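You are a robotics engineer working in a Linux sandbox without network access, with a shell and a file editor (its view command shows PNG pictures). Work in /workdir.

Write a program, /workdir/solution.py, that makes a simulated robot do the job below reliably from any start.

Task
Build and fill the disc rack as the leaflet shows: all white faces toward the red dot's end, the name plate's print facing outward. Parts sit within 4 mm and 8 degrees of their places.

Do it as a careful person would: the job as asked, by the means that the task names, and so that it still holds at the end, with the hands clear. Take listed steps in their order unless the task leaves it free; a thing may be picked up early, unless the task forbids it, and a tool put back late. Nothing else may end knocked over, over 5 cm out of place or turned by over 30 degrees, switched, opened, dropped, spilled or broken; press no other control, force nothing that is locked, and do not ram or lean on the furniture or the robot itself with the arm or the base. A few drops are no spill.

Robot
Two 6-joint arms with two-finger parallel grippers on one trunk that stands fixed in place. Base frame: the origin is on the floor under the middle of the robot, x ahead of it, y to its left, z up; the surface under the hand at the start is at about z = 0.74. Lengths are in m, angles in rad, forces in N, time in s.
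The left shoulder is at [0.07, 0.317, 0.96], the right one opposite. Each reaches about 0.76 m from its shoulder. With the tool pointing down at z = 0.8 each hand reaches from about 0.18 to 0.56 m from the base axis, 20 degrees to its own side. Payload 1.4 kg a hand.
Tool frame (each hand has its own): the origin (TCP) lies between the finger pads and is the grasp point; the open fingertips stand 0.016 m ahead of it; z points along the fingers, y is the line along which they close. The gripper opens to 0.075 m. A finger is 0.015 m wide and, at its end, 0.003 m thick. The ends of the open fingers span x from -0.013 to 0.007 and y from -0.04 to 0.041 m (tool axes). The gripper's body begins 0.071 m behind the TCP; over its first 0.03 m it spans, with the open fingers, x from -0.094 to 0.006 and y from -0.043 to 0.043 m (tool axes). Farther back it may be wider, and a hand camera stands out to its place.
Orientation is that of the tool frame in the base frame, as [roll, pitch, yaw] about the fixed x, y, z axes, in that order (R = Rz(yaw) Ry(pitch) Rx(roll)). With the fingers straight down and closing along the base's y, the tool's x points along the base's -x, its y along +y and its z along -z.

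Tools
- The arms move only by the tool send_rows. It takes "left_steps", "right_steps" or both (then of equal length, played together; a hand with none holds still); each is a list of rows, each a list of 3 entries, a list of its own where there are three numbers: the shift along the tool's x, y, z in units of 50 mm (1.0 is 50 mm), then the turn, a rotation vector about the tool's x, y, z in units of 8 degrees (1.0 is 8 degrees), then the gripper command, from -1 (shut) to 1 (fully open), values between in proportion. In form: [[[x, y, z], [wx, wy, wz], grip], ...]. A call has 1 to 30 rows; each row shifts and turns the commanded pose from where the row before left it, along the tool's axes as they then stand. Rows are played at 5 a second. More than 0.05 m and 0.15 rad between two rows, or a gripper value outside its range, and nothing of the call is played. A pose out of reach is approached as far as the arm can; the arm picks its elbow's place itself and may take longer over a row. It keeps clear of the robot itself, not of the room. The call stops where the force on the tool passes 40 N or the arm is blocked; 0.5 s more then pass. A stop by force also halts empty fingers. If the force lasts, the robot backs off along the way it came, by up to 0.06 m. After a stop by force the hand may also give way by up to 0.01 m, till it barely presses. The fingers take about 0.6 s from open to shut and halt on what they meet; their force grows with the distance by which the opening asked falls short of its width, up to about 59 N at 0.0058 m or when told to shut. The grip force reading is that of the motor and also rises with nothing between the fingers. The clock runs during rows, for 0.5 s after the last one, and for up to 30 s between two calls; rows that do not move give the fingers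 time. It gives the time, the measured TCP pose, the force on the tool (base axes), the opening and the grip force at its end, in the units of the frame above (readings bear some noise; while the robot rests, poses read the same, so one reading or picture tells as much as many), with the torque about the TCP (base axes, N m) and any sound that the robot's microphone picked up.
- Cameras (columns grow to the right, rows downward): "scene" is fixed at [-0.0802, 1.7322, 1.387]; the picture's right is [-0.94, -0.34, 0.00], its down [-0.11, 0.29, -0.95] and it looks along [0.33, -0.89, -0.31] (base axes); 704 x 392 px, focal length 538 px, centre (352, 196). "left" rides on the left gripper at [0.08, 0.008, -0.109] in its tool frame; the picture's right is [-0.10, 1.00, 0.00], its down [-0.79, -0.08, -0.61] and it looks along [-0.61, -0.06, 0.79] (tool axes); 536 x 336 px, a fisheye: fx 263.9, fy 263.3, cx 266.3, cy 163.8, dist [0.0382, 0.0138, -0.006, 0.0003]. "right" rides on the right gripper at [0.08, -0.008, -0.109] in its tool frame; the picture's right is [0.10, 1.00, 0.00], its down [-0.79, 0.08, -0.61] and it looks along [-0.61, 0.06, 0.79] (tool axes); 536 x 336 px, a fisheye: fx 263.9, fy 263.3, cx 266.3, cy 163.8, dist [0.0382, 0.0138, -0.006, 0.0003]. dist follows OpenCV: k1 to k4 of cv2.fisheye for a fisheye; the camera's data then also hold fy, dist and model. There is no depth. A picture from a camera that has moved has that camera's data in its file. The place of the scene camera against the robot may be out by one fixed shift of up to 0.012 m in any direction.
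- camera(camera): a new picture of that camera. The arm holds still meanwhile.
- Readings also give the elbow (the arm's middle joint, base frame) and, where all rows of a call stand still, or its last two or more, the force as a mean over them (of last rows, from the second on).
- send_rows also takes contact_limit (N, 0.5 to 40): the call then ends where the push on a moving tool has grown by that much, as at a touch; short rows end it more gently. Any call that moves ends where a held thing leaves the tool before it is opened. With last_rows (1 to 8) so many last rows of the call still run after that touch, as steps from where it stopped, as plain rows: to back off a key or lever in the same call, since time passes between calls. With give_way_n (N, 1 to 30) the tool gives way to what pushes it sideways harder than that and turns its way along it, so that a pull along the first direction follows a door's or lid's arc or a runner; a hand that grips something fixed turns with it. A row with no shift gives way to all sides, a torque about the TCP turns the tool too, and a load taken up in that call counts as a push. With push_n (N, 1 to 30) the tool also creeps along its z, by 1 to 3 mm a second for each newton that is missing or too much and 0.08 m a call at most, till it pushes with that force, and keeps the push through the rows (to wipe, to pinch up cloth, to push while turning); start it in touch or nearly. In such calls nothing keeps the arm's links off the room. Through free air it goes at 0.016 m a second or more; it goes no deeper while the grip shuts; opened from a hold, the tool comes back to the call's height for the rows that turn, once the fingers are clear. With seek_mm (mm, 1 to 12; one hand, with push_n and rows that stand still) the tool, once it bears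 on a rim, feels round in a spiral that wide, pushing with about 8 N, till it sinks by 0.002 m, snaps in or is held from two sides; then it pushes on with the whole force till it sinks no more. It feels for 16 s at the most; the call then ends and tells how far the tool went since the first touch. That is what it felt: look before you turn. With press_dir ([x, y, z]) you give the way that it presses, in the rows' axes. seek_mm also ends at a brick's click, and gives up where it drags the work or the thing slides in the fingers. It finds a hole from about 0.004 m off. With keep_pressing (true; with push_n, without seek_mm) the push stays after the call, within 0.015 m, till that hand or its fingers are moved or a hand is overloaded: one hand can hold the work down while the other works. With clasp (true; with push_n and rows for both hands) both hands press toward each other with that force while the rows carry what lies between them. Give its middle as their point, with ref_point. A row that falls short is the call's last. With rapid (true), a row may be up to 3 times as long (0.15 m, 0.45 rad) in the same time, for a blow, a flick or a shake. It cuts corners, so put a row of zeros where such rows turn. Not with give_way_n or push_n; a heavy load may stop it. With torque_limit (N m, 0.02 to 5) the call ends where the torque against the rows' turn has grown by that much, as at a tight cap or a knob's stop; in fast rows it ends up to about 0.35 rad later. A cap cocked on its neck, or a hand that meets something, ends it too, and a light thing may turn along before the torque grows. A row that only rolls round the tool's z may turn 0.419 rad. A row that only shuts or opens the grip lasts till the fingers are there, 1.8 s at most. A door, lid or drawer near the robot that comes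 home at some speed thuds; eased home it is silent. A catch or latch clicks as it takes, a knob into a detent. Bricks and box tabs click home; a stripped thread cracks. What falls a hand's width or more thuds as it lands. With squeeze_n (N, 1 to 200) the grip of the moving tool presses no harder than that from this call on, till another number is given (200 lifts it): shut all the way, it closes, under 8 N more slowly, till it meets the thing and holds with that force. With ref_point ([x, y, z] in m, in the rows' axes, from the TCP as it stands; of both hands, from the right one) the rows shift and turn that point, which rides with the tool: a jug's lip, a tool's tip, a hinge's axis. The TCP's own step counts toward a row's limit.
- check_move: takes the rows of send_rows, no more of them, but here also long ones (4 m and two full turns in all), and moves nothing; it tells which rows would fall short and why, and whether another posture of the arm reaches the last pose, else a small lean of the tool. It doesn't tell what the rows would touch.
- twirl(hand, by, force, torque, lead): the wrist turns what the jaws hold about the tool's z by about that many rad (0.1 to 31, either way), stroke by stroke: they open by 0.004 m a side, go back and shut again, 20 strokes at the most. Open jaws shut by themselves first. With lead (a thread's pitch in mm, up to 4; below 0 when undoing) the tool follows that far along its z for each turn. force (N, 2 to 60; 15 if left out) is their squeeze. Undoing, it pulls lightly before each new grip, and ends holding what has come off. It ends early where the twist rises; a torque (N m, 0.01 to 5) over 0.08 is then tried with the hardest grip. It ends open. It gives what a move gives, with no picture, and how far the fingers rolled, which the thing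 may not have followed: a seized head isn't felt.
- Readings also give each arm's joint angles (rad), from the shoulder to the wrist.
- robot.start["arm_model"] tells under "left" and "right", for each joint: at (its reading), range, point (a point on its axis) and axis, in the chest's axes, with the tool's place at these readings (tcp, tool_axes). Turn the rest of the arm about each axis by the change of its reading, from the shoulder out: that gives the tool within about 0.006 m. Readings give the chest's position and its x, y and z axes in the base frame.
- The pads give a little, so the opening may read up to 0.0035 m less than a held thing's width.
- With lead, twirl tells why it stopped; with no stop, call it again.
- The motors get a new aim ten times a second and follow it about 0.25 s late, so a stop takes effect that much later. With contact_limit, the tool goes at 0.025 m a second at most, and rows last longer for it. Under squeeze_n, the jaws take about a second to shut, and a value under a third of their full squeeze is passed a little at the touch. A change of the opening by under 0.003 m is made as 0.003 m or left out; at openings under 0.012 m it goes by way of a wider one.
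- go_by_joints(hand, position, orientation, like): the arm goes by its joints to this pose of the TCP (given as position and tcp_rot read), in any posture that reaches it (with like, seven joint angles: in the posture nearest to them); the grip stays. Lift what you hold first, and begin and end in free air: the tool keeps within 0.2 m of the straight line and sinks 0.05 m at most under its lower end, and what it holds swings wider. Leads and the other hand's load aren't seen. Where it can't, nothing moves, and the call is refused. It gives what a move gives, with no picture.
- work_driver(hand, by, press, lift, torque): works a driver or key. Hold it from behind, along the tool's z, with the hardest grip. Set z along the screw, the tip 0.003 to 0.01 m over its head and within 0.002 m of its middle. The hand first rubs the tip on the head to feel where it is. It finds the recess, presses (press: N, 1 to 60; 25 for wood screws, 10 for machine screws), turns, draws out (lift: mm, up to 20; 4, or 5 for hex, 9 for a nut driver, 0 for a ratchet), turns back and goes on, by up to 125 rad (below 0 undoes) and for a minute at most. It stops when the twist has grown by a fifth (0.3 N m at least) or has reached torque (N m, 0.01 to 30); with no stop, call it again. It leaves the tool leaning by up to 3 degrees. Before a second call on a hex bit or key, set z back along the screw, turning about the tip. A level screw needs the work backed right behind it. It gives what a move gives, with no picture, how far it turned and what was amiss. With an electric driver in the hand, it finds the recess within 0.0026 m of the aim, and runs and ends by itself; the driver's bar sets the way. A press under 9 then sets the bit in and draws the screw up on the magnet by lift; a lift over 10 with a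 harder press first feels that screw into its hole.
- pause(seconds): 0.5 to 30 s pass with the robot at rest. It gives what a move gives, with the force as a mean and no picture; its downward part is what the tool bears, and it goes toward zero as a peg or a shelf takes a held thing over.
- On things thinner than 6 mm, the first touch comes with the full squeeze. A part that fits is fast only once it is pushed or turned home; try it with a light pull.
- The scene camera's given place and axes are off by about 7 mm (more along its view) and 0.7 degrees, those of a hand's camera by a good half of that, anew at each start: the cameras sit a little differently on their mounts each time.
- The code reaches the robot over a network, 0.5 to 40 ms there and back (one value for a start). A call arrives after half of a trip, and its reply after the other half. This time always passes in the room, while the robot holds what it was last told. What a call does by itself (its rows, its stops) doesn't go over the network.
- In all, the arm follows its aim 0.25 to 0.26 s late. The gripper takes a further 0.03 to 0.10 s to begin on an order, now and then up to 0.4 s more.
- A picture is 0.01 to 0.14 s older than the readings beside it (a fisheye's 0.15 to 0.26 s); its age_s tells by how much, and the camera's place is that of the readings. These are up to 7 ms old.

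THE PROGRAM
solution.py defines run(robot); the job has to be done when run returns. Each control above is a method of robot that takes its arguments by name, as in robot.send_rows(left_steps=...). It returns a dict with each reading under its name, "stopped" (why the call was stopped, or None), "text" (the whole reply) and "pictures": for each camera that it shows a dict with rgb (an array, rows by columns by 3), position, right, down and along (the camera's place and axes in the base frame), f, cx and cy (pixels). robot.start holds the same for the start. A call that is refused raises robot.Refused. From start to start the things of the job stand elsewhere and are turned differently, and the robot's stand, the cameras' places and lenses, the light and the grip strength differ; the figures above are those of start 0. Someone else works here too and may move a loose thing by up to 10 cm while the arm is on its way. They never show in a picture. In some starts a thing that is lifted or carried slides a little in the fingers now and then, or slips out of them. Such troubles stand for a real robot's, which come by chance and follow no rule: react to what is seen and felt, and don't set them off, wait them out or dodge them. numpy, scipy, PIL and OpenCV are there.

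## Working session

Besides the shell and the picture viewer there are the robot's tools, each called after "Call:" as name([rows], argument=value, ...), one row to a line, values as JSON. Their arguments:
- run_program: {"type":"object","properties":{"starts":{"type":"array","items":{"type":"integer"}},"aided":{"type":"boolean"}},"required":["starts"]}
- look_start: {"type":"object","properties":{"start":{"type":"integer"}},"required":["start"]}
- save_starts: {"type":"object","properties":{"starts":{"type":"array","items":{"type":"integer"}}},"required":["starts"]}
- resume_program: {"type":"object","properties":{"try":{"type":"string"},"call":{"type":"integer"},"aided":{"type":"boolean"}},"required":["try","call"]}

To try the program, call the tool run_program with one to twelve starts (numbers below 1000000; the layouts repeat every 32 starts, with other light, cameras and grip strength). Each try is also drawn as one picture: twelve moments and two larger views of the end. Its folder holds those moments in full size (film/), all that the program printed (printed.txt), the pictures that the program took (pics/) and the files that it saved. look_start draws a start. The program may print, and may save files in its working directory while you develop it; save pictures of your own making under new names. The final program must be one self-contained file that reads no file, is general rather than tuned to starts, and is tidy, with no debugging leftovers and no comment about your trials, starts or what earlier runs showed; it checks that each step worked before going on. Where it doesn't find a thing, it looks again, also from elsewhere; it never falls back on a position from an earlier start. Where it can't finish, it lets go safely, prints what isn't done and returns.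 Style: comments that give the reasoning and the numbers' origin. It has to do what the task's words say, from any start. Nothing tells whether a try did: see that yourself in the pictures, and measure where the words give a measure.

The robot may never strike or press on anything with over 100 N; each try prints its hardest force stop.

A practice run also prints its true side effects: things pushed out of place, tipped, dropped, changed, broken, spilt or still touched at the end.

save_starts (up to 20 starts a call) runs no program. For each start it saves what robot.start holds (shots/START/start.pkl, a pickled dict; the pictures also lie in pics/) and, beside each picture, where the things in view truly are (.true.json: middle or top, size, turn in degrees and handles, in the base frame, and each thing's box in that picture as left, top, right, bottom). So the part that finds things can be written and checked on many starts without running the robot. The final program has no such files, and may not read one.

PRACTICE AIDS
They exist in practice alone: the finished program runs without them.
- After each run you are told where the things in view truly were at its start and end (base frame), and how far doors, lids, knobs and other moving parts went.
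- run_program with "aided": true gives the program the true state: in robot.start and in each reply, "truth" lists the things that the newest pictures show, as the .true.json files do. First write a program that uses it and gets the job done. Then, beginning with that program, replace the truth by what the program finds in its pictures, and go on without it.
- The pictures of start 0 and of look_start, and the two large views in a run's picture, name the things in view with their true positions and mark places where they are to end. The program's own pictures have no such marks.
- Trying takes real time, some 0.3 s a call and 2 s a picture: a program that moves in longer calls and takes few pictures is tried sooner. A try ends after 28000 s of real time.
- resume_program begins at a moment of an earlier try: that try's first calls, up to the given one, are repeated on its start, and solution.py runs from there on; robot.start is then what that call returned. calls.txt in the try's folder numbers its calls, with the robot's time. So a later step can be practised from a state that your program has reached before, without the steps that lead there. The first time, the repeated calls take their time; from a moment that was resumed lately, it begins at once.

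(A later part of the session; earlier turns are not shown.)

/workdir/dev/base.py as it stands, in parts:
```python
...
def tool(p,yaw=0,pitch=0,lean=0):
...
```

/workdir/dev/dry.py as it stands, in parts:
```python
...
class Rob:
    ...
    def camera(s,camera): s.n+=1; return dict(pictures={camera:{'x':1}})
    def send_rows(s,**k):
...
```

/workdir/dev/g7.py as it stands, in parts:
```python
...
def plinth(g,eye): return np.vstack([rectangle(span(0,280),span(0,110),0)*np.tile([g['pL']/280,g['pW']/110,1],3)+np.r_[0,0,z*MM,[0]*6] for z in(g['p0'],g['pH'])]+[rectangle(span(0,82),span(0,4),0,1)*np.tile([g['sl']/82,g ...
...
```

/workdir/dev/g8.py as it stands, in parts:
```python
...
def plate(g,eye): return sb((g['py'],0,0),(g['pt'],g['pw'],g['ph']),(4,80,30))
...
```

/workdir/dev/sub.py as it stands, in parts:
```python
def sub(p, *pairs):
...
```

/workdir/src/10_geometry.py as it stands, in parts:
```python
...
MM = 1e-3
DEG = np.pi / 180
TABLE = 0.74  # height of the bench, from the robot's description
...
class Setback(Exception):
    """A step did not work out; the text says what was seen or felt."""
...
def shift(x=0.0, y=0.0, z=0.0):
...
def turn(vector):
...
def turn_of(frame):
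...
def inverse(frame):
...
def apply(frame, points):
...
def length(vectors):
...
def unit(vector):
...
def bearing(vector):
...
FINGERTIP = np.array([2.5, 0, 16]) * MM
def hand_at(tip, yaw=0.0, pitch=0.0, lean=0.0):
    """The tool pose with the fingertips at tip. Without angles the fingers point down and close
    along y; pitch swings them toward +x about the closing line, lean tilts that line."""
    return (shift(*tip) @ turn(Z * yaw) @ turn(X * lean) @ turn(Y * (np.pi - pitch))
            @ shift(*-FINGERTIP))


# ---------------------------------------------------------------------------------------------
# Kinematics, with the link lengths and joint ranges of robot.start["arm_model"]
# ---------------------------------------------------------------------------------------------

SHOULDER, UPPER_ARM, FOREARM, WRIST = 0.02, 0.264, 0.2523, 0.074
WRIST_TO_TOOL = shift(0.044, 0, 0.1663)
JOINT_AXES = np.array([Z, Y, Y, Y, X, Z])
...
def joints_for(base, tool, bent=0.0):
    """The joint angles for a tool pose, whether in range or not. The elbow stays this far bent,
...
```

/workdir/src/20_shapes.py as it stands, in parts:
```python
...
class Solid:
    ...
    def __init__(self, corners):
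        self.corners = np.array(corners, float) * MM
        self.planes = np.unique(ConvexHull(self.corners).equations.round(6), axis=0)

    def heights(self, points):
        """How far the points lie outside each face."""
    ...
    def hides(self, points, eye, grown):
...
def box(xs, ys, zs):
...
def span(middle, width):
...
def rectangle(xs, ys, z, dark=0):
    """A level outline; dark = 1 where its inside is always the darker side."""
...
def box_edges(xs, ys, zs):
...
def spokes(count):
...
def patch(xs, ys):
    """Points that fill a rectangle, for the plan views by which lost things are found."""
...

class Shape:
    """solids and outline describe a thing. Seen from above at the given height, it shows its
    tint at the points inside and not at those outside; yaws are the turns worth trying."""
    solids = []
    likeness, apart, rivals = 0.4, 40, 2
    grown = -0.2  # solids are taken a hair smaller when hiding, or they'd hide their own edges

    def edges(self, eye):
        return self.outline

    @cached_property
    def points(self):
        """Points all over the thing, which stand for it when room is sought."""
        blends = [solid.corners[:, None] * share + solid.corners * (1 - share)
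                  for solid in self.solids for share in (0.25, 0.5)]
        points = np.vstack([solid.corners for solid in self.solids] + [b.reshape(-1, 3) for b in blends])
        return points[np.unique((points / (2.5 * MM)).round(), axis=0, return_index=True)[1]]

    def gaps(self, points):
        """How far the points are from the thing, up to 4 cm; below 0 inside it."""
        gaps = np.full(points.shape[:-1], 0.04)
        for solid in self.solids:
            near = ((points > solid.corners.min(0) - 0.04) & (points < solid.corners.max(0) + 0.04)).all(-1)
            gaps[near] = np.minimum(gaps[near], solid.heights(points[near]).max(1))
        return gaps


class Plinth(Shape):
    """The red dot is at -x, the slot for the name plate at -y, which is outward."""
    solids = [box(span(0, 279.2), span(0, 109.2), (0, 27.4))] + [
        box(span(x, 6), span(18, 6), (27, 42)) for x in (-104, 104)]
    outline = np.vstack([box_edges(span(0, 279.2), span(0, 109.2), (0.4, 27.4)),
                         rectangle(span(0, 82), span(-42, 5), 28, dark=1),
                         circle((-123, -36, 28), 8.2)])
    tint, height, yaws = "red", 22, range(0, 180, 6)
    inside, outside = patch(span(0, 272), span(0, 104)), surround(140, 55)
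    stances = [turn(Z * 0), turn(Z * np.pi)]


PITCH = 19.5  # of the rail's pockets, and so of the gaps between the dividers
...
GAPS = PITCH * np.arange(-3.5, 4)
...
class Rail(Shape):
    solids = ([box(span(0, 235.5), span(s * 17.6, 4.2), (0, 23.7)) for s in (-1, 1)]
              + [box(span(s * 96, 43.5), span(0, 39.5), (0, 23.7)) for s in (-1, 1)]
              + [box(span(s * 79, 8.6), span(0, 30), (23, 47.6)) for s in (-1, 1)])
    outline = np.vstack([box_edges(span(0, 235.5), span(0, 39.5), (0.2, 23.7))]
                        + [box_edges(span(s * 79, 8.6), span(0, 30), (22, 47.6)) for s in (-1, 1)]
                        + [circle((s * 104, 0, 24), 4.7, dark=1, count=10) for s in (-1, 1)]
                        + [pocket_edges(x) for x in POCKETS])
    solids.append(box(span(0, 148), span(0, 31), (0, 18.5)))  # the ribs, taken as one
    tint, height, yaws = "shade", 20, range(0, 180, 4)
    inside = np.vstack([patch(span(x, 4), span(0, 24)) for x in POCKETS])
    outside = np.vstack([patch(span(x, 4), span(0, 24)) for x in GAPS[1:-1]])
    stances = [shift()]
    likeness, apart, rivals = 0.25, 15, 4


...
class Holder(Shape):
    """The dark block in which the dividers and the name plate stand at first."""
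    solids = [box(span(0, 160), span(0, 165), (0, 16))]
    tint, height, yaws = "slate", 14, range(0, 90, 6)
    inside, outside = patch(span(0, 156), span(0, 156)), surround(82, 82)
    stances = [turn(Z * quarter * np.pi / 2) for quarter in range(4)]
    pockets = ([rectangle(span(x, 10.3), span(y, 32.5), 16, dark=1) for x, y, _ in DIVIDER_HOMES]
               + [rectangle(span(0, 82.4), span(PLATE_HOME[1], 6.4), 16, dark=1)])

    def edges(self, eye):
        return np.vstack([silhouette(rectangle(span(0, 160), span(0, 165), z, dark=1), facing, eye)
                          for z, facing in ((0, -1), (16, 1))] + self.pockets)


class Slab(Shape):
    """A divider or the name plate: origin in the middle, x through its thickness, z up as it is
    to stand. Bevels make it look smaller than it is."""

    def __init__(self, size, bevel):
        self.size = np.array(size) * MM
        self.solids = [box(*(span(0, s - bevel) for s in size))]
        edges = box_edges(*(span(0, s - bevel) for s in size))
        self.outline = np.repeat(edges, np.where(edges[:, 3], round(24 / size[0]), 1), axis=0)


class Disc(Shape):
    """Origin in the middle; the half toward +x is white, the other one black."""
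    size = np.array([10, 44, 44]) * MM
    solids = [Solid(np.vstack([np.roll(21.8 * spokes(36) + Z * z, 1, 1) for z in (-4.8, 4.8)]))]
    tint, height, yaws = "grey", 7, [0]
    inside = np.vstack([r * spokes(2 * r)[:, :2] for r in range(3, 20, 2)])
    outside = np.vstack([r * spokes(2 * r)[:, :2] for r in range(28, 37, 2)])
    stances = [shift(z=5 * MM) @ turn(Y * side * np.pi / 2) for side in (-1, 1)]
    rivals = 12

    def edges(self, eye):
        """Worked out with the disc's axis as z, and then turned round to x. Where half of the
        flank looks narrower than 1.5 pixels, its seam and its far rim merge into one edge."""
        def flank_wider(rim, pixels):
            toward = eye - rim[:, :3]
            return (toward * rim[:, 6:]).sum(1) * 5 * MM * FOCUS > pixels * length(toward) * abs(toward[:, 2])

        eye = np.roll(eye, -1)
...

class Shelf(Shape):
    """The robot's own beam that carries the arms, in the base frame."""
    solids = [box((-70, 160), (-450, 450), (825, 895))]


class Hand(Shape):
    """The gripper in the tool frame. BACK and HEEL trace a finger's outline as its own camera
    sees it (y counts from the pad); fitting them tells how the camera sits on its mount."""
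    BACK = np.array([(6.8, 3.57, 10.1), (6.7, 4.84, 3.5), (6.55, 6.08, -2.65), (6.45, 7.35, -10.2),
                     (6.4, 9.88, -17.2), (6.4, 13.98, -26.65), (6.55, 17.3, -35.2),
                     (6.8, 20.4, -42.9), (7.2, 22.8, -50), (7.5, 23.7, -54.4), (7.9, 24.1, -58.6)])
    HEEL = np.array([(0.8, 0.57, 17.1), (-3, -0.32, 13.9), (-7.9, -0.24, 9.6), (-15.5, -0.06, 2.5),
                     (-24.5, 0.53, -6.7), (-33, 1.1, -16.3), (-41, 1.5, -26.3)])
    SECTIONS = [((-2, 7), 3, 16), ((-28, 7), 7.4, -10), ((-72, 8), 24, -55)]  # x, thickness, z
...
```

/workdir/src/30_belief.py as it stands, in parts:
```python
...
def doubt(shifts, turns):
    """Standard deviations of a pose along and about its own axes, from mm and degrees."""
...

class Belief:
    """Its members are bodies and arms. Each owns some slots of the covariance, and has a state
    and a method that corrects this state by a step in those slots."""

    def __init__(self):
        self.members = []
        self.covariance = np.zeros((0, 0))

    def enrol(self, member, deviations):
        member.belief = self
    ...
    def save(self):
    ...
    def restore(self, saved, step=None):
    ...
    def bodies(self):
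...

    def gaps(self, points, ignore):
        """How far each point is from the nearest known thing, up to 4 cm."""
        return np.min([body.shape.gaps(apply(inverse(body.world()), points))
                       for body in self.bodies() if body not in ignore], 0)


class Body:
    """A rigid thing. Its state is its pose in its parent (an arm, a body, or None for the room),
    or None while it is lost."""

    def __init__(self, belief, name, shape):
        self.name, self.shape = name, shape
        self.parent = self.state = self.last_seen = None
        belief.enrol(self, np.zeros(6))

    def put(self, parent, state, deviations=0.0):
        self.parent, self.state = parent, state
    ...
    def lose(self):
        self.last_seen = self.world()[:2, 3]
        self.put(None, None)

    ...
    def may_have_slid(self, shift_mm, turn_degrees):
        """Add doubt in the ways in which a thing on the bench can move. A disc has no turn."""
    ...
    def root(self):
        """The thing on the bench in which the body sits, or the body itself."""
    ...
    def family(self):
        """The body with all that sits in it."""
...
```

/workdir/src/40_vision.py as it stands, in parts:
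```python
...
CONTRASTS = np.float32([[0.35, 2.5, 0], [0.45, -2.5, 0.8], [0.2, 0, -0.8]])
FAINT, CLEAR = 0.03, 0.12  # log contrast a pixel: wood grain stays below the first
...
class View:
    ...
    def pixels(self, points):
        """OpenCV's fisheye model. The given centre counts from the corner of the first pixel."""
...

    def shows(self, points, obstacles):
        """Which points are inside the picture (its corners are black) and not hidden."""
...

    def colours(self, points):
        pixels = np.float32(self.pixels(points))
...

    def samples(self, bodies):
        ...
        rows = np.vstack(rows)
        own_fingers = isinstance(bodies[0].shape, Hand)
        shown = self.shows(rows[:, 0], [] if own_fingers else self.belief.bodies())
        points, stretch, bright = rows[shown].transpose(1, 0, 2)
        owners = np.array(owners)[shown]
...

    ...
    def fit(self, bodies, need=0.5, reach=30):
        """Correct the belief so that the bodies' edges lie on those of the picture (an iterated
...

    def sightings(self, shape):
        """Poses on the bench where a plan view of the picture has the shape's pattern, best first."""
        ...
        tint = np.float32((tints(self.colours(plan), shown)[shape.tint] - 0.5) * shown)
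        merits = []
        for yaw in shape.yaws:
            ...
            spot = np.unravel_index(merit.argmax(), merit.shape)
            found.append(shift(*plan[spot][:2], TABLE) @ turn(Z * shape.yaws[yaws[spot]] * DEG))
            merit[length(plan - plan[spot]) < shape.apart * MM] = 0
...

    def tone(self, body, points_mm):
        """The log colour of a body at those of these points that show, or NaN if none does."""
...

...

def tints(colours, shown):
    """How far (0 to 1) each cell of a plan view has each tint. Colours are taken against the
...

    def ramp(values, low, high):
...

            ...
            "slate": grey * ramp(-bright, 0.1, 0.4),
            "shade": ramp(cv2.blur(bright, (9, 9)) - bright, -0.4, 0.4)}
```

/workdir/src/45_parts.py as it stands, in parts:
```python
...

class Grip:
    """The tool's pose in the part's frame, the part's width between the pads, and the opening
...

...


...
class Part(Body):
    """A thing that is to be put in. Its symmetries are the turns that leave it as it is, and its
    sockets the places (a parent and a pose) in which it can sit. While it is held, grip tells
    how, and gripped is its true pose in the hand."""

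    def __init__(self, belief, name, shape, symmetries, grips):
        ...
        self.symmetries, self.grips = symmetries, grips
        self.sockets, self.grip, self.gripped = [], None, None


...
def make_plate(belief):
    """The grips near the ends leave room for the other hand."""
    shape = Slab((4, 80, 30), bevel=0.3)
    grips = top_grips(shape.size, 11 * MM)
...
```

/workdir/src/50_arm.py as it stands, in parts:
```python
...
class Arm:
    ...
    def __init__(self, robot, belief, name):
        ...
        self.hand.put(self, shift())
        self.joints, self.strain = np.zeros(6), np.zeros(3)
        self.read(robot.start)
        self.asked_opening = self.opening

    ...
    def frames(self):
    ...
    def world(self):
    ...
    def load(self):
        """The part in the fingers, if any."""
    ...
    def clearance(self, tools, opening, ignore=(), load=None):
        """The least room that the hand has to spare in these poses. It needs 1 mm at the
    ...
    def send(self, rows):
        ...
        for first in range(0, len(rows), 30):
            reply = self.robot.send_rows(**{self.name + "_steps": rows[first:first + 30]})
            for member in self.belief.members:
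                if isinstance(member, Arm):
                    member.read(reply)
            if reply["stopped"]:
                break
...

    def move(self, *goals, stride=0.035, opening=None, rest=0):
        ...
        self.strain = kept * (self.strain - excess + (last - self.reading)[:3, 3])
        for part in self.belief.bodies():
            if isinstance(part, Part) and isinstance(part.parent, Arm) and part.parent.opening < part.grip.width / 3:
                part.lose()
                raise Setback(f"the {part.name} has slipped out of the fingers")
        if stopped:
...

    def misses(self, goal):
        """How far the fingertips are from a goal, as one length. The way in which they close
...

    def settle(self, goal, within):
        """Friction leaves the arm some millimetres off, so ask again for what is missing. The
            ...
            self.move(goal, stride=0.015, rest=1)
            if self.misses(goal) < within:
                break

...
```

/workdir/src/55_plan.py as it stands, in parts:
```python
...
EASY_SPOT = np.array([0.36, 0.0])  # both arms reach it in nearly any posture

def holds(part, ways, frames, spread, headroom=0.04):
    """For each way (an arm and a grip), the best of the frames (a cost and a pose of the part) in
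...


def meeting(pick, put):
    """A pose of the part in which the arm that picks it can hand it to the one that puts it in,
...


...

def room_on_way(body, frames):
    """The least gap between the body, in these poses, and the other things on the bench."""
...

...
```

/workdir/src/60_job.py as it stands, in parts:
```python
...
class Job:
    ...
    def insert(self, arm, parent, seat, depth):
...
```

View /workdir/v/m.png

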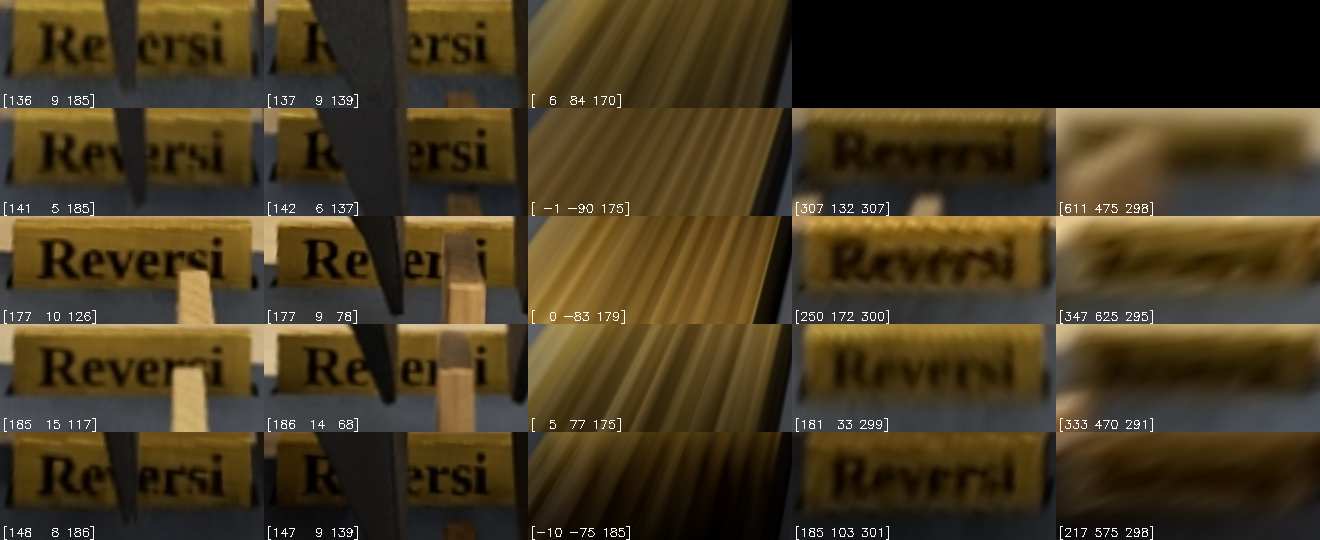

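```bash
cd /workdir && cp -r src src_018 && cd dev && python - <<'EOF'
from sub import sub
sub('src/10_geometry.py',
'''            @ shift(*-FINGERTIP))
''','''            @ shift(*-FINGERTIP))


def apart(tool, other):
    """How far the fingertips of two tool poses are apart, as one length. The way in which they
    close counts fully, as it needs to be the most exact; a degree counts as a millimetre."""
    step = inverse(tool @ shift(*FINGERTIP)) @ other @ shift(*FINGERTIP)
    return max(length(step[:3, 3] * (0.6, 1, 0.5)), length(turn_of(step)) * MM / DEG)
''')
sub('src/20_shapes.py',
('class Shape:','    def gaps('),
'''class Shape:
    """solids and outline describe a thing; the rest tells how to find it. Seen from above at the
    given height, it shows its tint at the points inside and not at those outside. Of the places
    with this likeness, so many rivals are kept, this far apart. yaws are the turns worth trying,
    and stances the poses that look alike from above."""
    solids = []
    likeness, rivals, apart = 0.4, 2, 40
    sight = 1000  # from how far away it can be told from other things
    deck = 0  # the height of a flat top on which a dropped part can come to lie
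    grown = -0.2  # solids are taken a hair smaller when hiding, or they'd hide their own edges

    def edges(self, eye):
        return self.outline

    @cached_property
    def points(self):
        """Points all over the thing, about 2 cm apart, which stand for it when room is sought."""
        points = np.vstack([(solid.corners[:, None] * share + solid.corners * (1 - share)).reshape(-1, 3)
                            for solid in self.solids
                            for share in np.linspace(0, 0.5, max(3, int(solid.extent / 0.035)))])
        return points[np.unique((points / (2.5 * MM)).round(), axis=0, return_index=True)[1]]

''',
'''        self.planes = np.unique(''','''        self.extent = np.ptp(self.corners, axis=0).max()
        self.planes = np.unique(''',
'''    stances = [turn(Z * 0), turn(Z * np.pi)]
''','''    stances = [turn(Z * 0), turn(Z * np.pi)]
    deck = 28
''',
'likeness, apart, rivals = 0.25, 15, 4','likeness, rivals, apart = 0.25, 4, 15',
'''    stances = [turn(Z * quarter * np.pi / 2) for quarter in range(4)]
''','''    stances = [turn(Z * quarter * np.pi / 2) for quarter in range(4)]
    deck = 16
''',
('class Slab(Shape):','class Disc('),
'''def lying(size):
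    """The poses of a flat part, thin along its x, that lies on either face."""
    return [shift(z=size[0] / 2) @ turn(Y * side * np.pi / 2) for side in (-1, 1)]


class Slab(Shape):
    """A divider or the name plate: origin in the middle, x through its thickness, z up as it is
    to stand. Bevels make it look smaller than it is."""
    tint, yaws = "edge", range(0, 180, 10)
    likeness, rivals, apart, sight = 0.15, 10, 15, 450

    def __init__(self, size, bevel):
        self.size = np.array(size) * MM
        self.solids = [box(*(span(0, s - bevel) for s in size))]
        # Seen edge-on in the hand, only the short edges tell its height, so they are repeated.
        edges = box_edges(*(span(0, s - bevel) for s in size))
        self.outline = np.repeat(edges, np.where(edges[:, 3], round(24 / size[0]), 1), axis=0)
        self.height, self.stances = size[0], lying(self.size)[:1]
        self.inside, *beside = (rectangle(span(0, size[2] + more), span(0, size[1] + more), 0)[:, :2] / MM
                                for more in (0, 24, -12))
        self.outside = np.vstack(beside)


class Plate(Slab):
    """The print is on the face toward +x. It fills a band 60 mm long and 10 mm high."""
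    ink, blank = (patch(span(0, 60), zs) for zs in ((-4, 2), (10, 12)))

    def __init__(self):
        super().__init__((4, 80, 30), bevel=0.3)
        self.stances = [turn(Z * yaw) @ stance for yaw in (0, np.pi) for stance in lying(self.size)]


''',
'''    stances = [shift(z=5 * MM) @ turn(Y * side * np.pi / 2) for side in (-1, 1)]
    rivals = 12
''','''    stances = lying(size)
    rivals, sight = 12, 500
''',
('class Shelf(Shape):','class Hand('),
'''class Shelf(Shape):
    """The robot's own beam that carries the arms, in the base frame, together with the 20 mm by
    which the robot keeps its hands off it (as check_move tells). Those 20 mm hide nothing."""
    solids = [box((-90, 180), (-470, 470), (805, 915))]
    grown = -20


''')
sub('src/30_belief.py',
'''class Belief:
''','''# The bench ahead of the robot, in cells that are small enough for a disc to cover several.
CELL = 0.02
BENCH = np.dstack([*np.mgrid[:40, -40:40] * CELL, np.full((40, 80), TABLE)])


class Belief:
''',
'''        self.covariance = np.zeros((0, 0))
''','''        self.covariance = np.zeros((0, 0))
        self.bare = np.zeros(BENCH.shape[:2], bool)  # where plain wood was seen last
''',
'''

class Body:''','''
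    def unhidden(self, points, eye, ignore=()):
        """Which points no known thing hides from the eye."""
        shown = np.ones(len(points), bool)
        for body in self.bodies():
            into = inverse(body.world())
            local, local_eye = apply(into, points), apply(into, eye)
            for solid in body.shape.solids * (body not in ignore):
                if solid.heights(local_eye).max() > 8 * MM:  # else it is the camera's own housing
                    shown[shown] = ~solid.hides(local[shown], local_eye, body.shape.grown * MM)
        return shown


class Body:''',
'''        self.parent = self.state = self.last_seen = None
''','''        self.parent = self.state = self.last_seen = None
        self.sockets, self.fallen = [], False
''',
'''    or None while it is lost."""''','''    or None while it is lost. Its sockets are the places (a parent and a pose) in which it may sit."""''',
'self.last_seen = self.world()[:2, 3]','self.last_seen = self.world()')
sub('src/40_vision.py',
('    def shows(','    def colours('),
'''    def frames(self, points):
        """Which points are inside the picture, whose corners are black."""
        offsets = abs(self.pixels(points) - self.size / 2)
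        return (offsets < self.size / 2 - 5).all(-1) & (length(offsets) < 0.53 * self.size[0])

    def shows(self, points, within=np.inf):
        """Which points are inside the picture, not hidden, and no farther away than this."""
        eye = self.camera.world()[:3, 3]
        shown = self.frames(points) & (length(points - eye) < within)
        shown[shown] = self.belief.unhidden(points[shown], eye)
        return shown

''',
'''        own_fingers = isinstance(bodies[0].shape, Hand)
        shown = self.shows(rows[:, 0], [] if own_fingers else self.belief.bodies())
''','''        shown = (self.frames if isinstance(bodies[0].shape, Hand) else self.shows)(rows[:, 0])
''',
('    def sightings(','        merits = []'),
'''    def chart(self):
        """Note where the bench is bare, so that nothing is put down on a thing or past its edge."""
        shown = self.shows(BENCH, within=0.55)
        tint = tints(self.colours(BENCH), shown)
        self.belief.bare[shown] = np.maximum(tint["grey"], tint["red"])[shown] < 0.5

    def sightings(self, shape):
        """Level poses where a plan view of the picture has the shape's pattern, best first."""
        cell, cells = 2.5 * MM, 400
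        corner = self.camera.world()[:2, 3] - cell * cells / 2
        plan = np.dstack([*(np.mgrid[:cells, :cells] * cell + corner[:, None, None]),
                          np.full((cells, cells), TABLE)])
        for body in self.belief.bodies():
            if body.shape.deck:
                plan[body.shape.gaps(apply(inverse(body.world()), plan)) < 1 * MM, 2] += body.shape.deck * MM
        tops = plan + Z * shape.height * MM
        shown = self.shows(tops, shape.sight * MM)
        tint = np.float32((tints(self.colours(tops), shown)[shape.tint] - 0.5) * shown)
''',
'shift(*plan[spot][:2], TABLE) @','shift(*plan[spot]) @',
('    def tone(','def tints('),
'''    def tone(self, body, points_mm, rank=0.5):
        """The median log colour (or another quantile) of a body at those of these points that
        show; NaN if none does."""
        points = apply(body.world(), np.array(points_mm) * MM)
        points = points[self.shows(points)]
        if not len(points):
            return np.full(3, np.nan)
        return np.log(np.quantile(self.colours(points[None])[0], rank, axis=0) + 8)

    def ink(self, plate):
        """How much darker than its margin the band of print is, on the face that the camera sees
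        (NaN at a grazing angle), and whether that is the face believed to bear the print."""
        toward = unit(apply(inverse(plate.world()), self.camera.world()[:3, 3]))[0]
        ink, blank = (self.tone(plate, np.insert(band, 0, 2 * np.sign(toward), 1), rank=0.25)[0]
                      for band in (Plate.ink, Plate.blank))
        return blank - ink if abs(toward) > 0.2 else np.nan, toward > 0

    def confirms(self, body):
        """A thing can't be where another one is. And edges hardly tell which way round the
        plinth, a disc or the name plate lies, but colours do."""
        frame = body.world()
        if body.parent is None and self.belief.gaps(frame[None, :3, 3], body.family())[0] < 0:
            return False
        if isinstance(body.shape, Plinth):
            red, green, _ = (self.tone(body, 3 * spokes(8) + (-123, -36, 28))
                             - self.tone(body, 13 * spokes(8) + (-123, -36, 28)))
            return red - green > 0.3
        if isinstance(body.shape, Disc) and body.parent is None:
            # Both faces are bluer than wood. Half a circle could be the end of a round bar.
            up, ring = np.sign(frame[2, 0]), np.roll(spokes(16), 1, 1)
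            contrast = self.tone(body, 12 * ring + 5 * up * X) - self.tone(body, 38 * ring)
            return ((contrast.mean() + 0.15) * up > 0 and contrast[2] > contrast[0]
                    and self.frames(apply(frame, 22 * MM * ring)).all())
        if isinstance(body.shape, Plate):
            # A plate that falls tips over its long edge, so its ends keep their sides.
            ink, printed = self.ink(body)
            same_ends = body.last_seen is None or frame[:3, 1] @ body.last_seen[:3, 1] > 0
            return same_ends and not (ink < 0.12 if printed else ink > 0.12)
        return True

    def recognise(self, body, places, sockets=()):
        """Fit the body at each of these places, in every stance, and in each of these sockets.
        Keep the best fit if most edges agree with it; at a wrong place up to half of them do."""
        before = self.belief.save()
        best, outcome = 0.0, (None, before)
        for parent, state in [(None, place @ stance) for place in places
                              for stance in body.shape.stances] + list(sockets):
            if parent:
                body.put(parent, state, doubt(0.4, 1))
            else:
                body.put(None, state, doubt(3, 4) * body.fallen)  # it may have landed on something
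                body.may_have_slid(40, 10)
            support = self.fit(body.family(), need=0.6, reach=12)
            if support > best and self.confirms(body):
                best, outcome = support, (parent, self.belief.save())
            self.belief.restore(before)
        body.parent = outcome[0]
        self.belief.restore(outcome[1])
        return best


''',
'''            "shade": ramp(cv2.blur(bright, (9, 9)) - bright, -0.4, 0.4)}''',
'''            "shade": ramp(cv2.blur(bright, (9, 9)) - bright, -0.4, 0.4),
            "edge": ramp(length(np.dstack(np.gradient(logs @ CONTRASTS, axis=(0, 1)))), FAINT, CLEAR)}''')
sub('src/45_parts.py',
'''Its symmetries are the turns that leave it as it is, and its
    sockets the places (a parent and a pose) in which it can sit. While it is held, grip tells
    how, and gripped is its true pose in the hand."""''',
'''Its symmetries are the turns that leave it as it is.
    While it is held, grip tells how, and gripped is its true pose in the hand."""''',
'self.sockets, self.grip, self.gripped = [], None, None','self.grip = self.gripped = None',
'shape = Slab((4, 80, 30), bevel=0.3)','shape = Plate()')
sub('src/50_arm.py',
('    def misses(','    def settle('),'',
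'if self.misses(goal) < within:','if apart(self.world(), goal) < within:',
'''        self.joints, self.strain = np.zeros(6), np.zeros(3)
''','''        self.joints, self.strain = np.zeros(6), np.zeros(3)
        self.failures = []  # the poses in which a step failed
''',
'''            reply = self.robot.send_rows(**{self.name + "_steps": rows[first:first + 30]})
''','''            try:
                reply = self.robot.send_rows(**{self.name + "_steps": rows[first:first + 30]})
            except self.robot.Refused as refusal:
                raise Setback(f"a move was refused ({refusal})") from refusal
''',
'''        for part in self.belief.bodies():
            if isinstance(part, Part) and isinstance(part.parent, Arm) and part.parent.opening < part.grip.width / 3:
                part.lose()
''','''        held = [body for body in self.belief.bodies() if isinstance(body.parent, Arm)]
        for part in held:
            if isinstance(part, Part) and part.parent.opening < part.grip.width / 3:
                part.lose()
                part.fallen = True
''')
sub('src/55_plan.py',
('def holds(','def meeting('),
'''def awkwardness(arm, tool, headroom):
    """The cost of a posture, or None if the arm can't work from 5 mm under it up to headroom."""
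    if tool[2, 2] > -0.4 or arm.slack(shift(z=-5 * MM) @ tool) < 0:
        return None
    slack = min(arm.slack(tool), arm.slack(shift(z=headroom) @ tool))
    if slack < 0:
        return None
    # Joints near their limits cost most. With the wrist rolled, the fingers close along the arm,
    # where it is half as exact. And after a failure another way is worth a try.
    return (3 * max(0, 0.35 - slack) + 0.3 * np.arccos(-tool[2, 2])
            + 0.2 * abs(joints_for(arm.base, tool)[5])
            + sum(0.5 * np.exp(-(apart(tool, failure) / 0.03) ** 2) for failure in arm.failures))


def holds(part, ways, frames, spread, headroom=0.04):
    """For each way (an arm and a grip), the best of the frames (a cost and a pose of the part) in
    which the hand has reach and room, cheapest first. Spread fingers need more room."""
    found = []
    ignore = [part] + [body for body in part.belief.bodies() if isinstance(body.shape, Hand)]
    for arm, grip in ways:
        options = [SimpleNamespace(arm=arm, grip=grip, frame=frame, cost=cost + grip.cost + more)
                   for cost, frame in frames
                   if (more := awkwardness(arm, frame @ grip.tool, headroom)) is not None]
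        if options:
            room = arm.clearance([option.frame @ grip.tool for option in options],
                                 grip.opening if spread else grip.width + 5 * MM, ignore)
            options = [option for option, spare in zip(options, room) if spare > -2.5 * MM]
        for option in options:
            if abs(option.frame[2, 0]) > 0.5:  # the camera may lose a lying part behind the rack
                eye = (option.frame @ grip.tool @ arm.camera.state)[:3, 3]
                corners = apply(option.frame, part.shape.solids[0].corners * (0, 1, 1))
                option.cost += 4 * (1 - part.belief.unhidden(corners, eye, ignore).mean())
        found += sorted(options, key=lambda option: option.cost)[:1]
    return sorted(found, key=lambda option: option.cost)


''',
('def room_on_way(',''),
'''def room_on_way(body, frames, ignore=()):
    """The least gap between the body, in these poses, and the other things on the bench."""
    carried = [other for other in body.belief.bodies() if other.root().parent]
    points = np.array([apply(frame, body.shape.points) for frame in frames])
    return body.belief.gaps(points, [*carried, *body.family(), *ignore]).min()


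def resting(part, grip):
    """How a part in this grip can rest on the bench: on the side that points away from the hand,
    and rather on a face than on an edge."""
    level = min((shift(), turn(Y * np.pi / 2), turn(-Y * np.pi / 2)),
                key=lambda level: (level @ grip.tool)[2, 2] - 0.1 * abs(level[2, 0]))
    return shift(z=-apply(level, part.shape.points)[:, 2].min()) @ level


def free_places(part, arm, grip):
    """Poses in which the arm could put the part down on the open bench, the handiest first."""
    stance, bare = resting(part, grip), part.belief.bare
    spots = sorted(BENCH[12:26:2, 18:64:2].reshape(-1, 3), key=lambda spot: length(spot[:2] - EASY_SPOT))
    for spot, yaw in product(spots, [0] if isinstance(part.shape, Disc) else range(0, 360, 30)):
        # The yaw counts from the way in which the arm comes straight on.
        straight = bearing(spot - arm.base) - bearing(-(stance @ grip.tool)[:2, 0])
        place = shift(*spot) @ turn(Z * (straight + yaw * DEG)) @ stance
        rows, columns, _ = ((apply(place, part.shape.points) - BENCH[0, 0]) / CELL).round().astype(int).T
        if (bare[rows, columns].all() and room_on_way(part, [place]) > 0.02
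                and holds(part, [(arm, grip)], [(0, place)], spread=True)):
            yield place


def towing(plinth, arm, ignore=()):
    """The cost and the poses of the best free way on which to slide the rack toward the arm,
    first lengthwise and then crosswise. The cost is in the main how far away its sockets end. Up
    to 0.5 m the hand can stay nearly upright, where it is the most exact."""
    here = plinth.world()
    sockets = np.vstack([PLATE_SEAT[:3, 3], apply(RAIL_SEAT, GAPS[:, None] * X * MM)])
    enough = min(room_on_way(plinth, [here], ignore), 0.014) - 2 * MM

    def cost(step):
        farthest = length((apply(here @ shift(*step), sockets) - arm.base)[:, :2]).max()
        return max(farthest, 0.5) + 0.15 * abs(step).sum() + 0.02 * step.any()

    for step in sorted(np.array(list(product(range(-8, 9), range(-12, 13)))) * 0.02, key=cost):
        if not step.any():
            return cost(step), []
        way = [here @ shift(*leg) for start, end in ((0 * step, step * (1, 0)), (step * (1, 0), step))
               for leg in np.linspace(start, end, 1 + round(length(end - start) / 0.02))[1:]]
        if room_on_way(plinth, way, ignore) > enough:
            tools = [frame @ inverse(here) @ arm.world() for frame in way]
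            if not arm.load() or (min(map(arm.slack, tools)) > 0
                                  and arm.clearance(tools, arm.opening, [plinth]).min() > -2.5 * MM):
                return cost(step), way


''')
sub('src/45_parts.py',
'''class Grip:''','''# The places in the plinth's frame, as the leaflet shows them: the rail on the pegs, and the name
# plate 9 mm deep in its slot with the print outward.
RAIL_SEAT = shift(0, 18 * MM, 28 * MM)
PLATE_SEAT = shift(0, -42 * MM, 34 * MM) @ turn(-Z * np.pi / 2)


class Grip:''')
EOF
grep -h "SEATED" ../runs/018*/log.txt | awk '{k=$5; v=(k=="rail")?$6:(k=="name")?$7:$8; print k, v}' | sort -k1,1 -k2,2n | awk '{c[$1]++; if(c[$1]<=6) printf "%s ",$0; }'; echo; grep -h " A disc\| A rail" ../runs/018*/log.txt | sed 's/.*A \(disc\|rail\)[^[]*\[\([^]]*\)\].*/\1 \2/' | sort -k4,4nr | head -8
```

```text
disc 0.56 disc 0.56 disc 0.58 disc 0.61 disc 0.61 disc 0.62 divider 0.68 divider 0.69 divider 0.7 divider 0.7 divider 0.7 divider 0.71 name 0.65 name 0.93 name 0.95 name 0.97 name 0.99 rail 0.86 rail 0.87 rail 0.87 rail 0.88 rail 0.89 rail 0.9 
rail -2.2  -2.86 -0.41
rail  0.    0.71 -2.87
disc -0.87  1.55 -3.33
disc -1.24 -0.11 -3.8 
disc -0.03  1.1  -4.24
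disc -0.45  0.5  -4.37
disc  1.16 -0.86 -4.86
disc -0.64  0.82 -4.87
```

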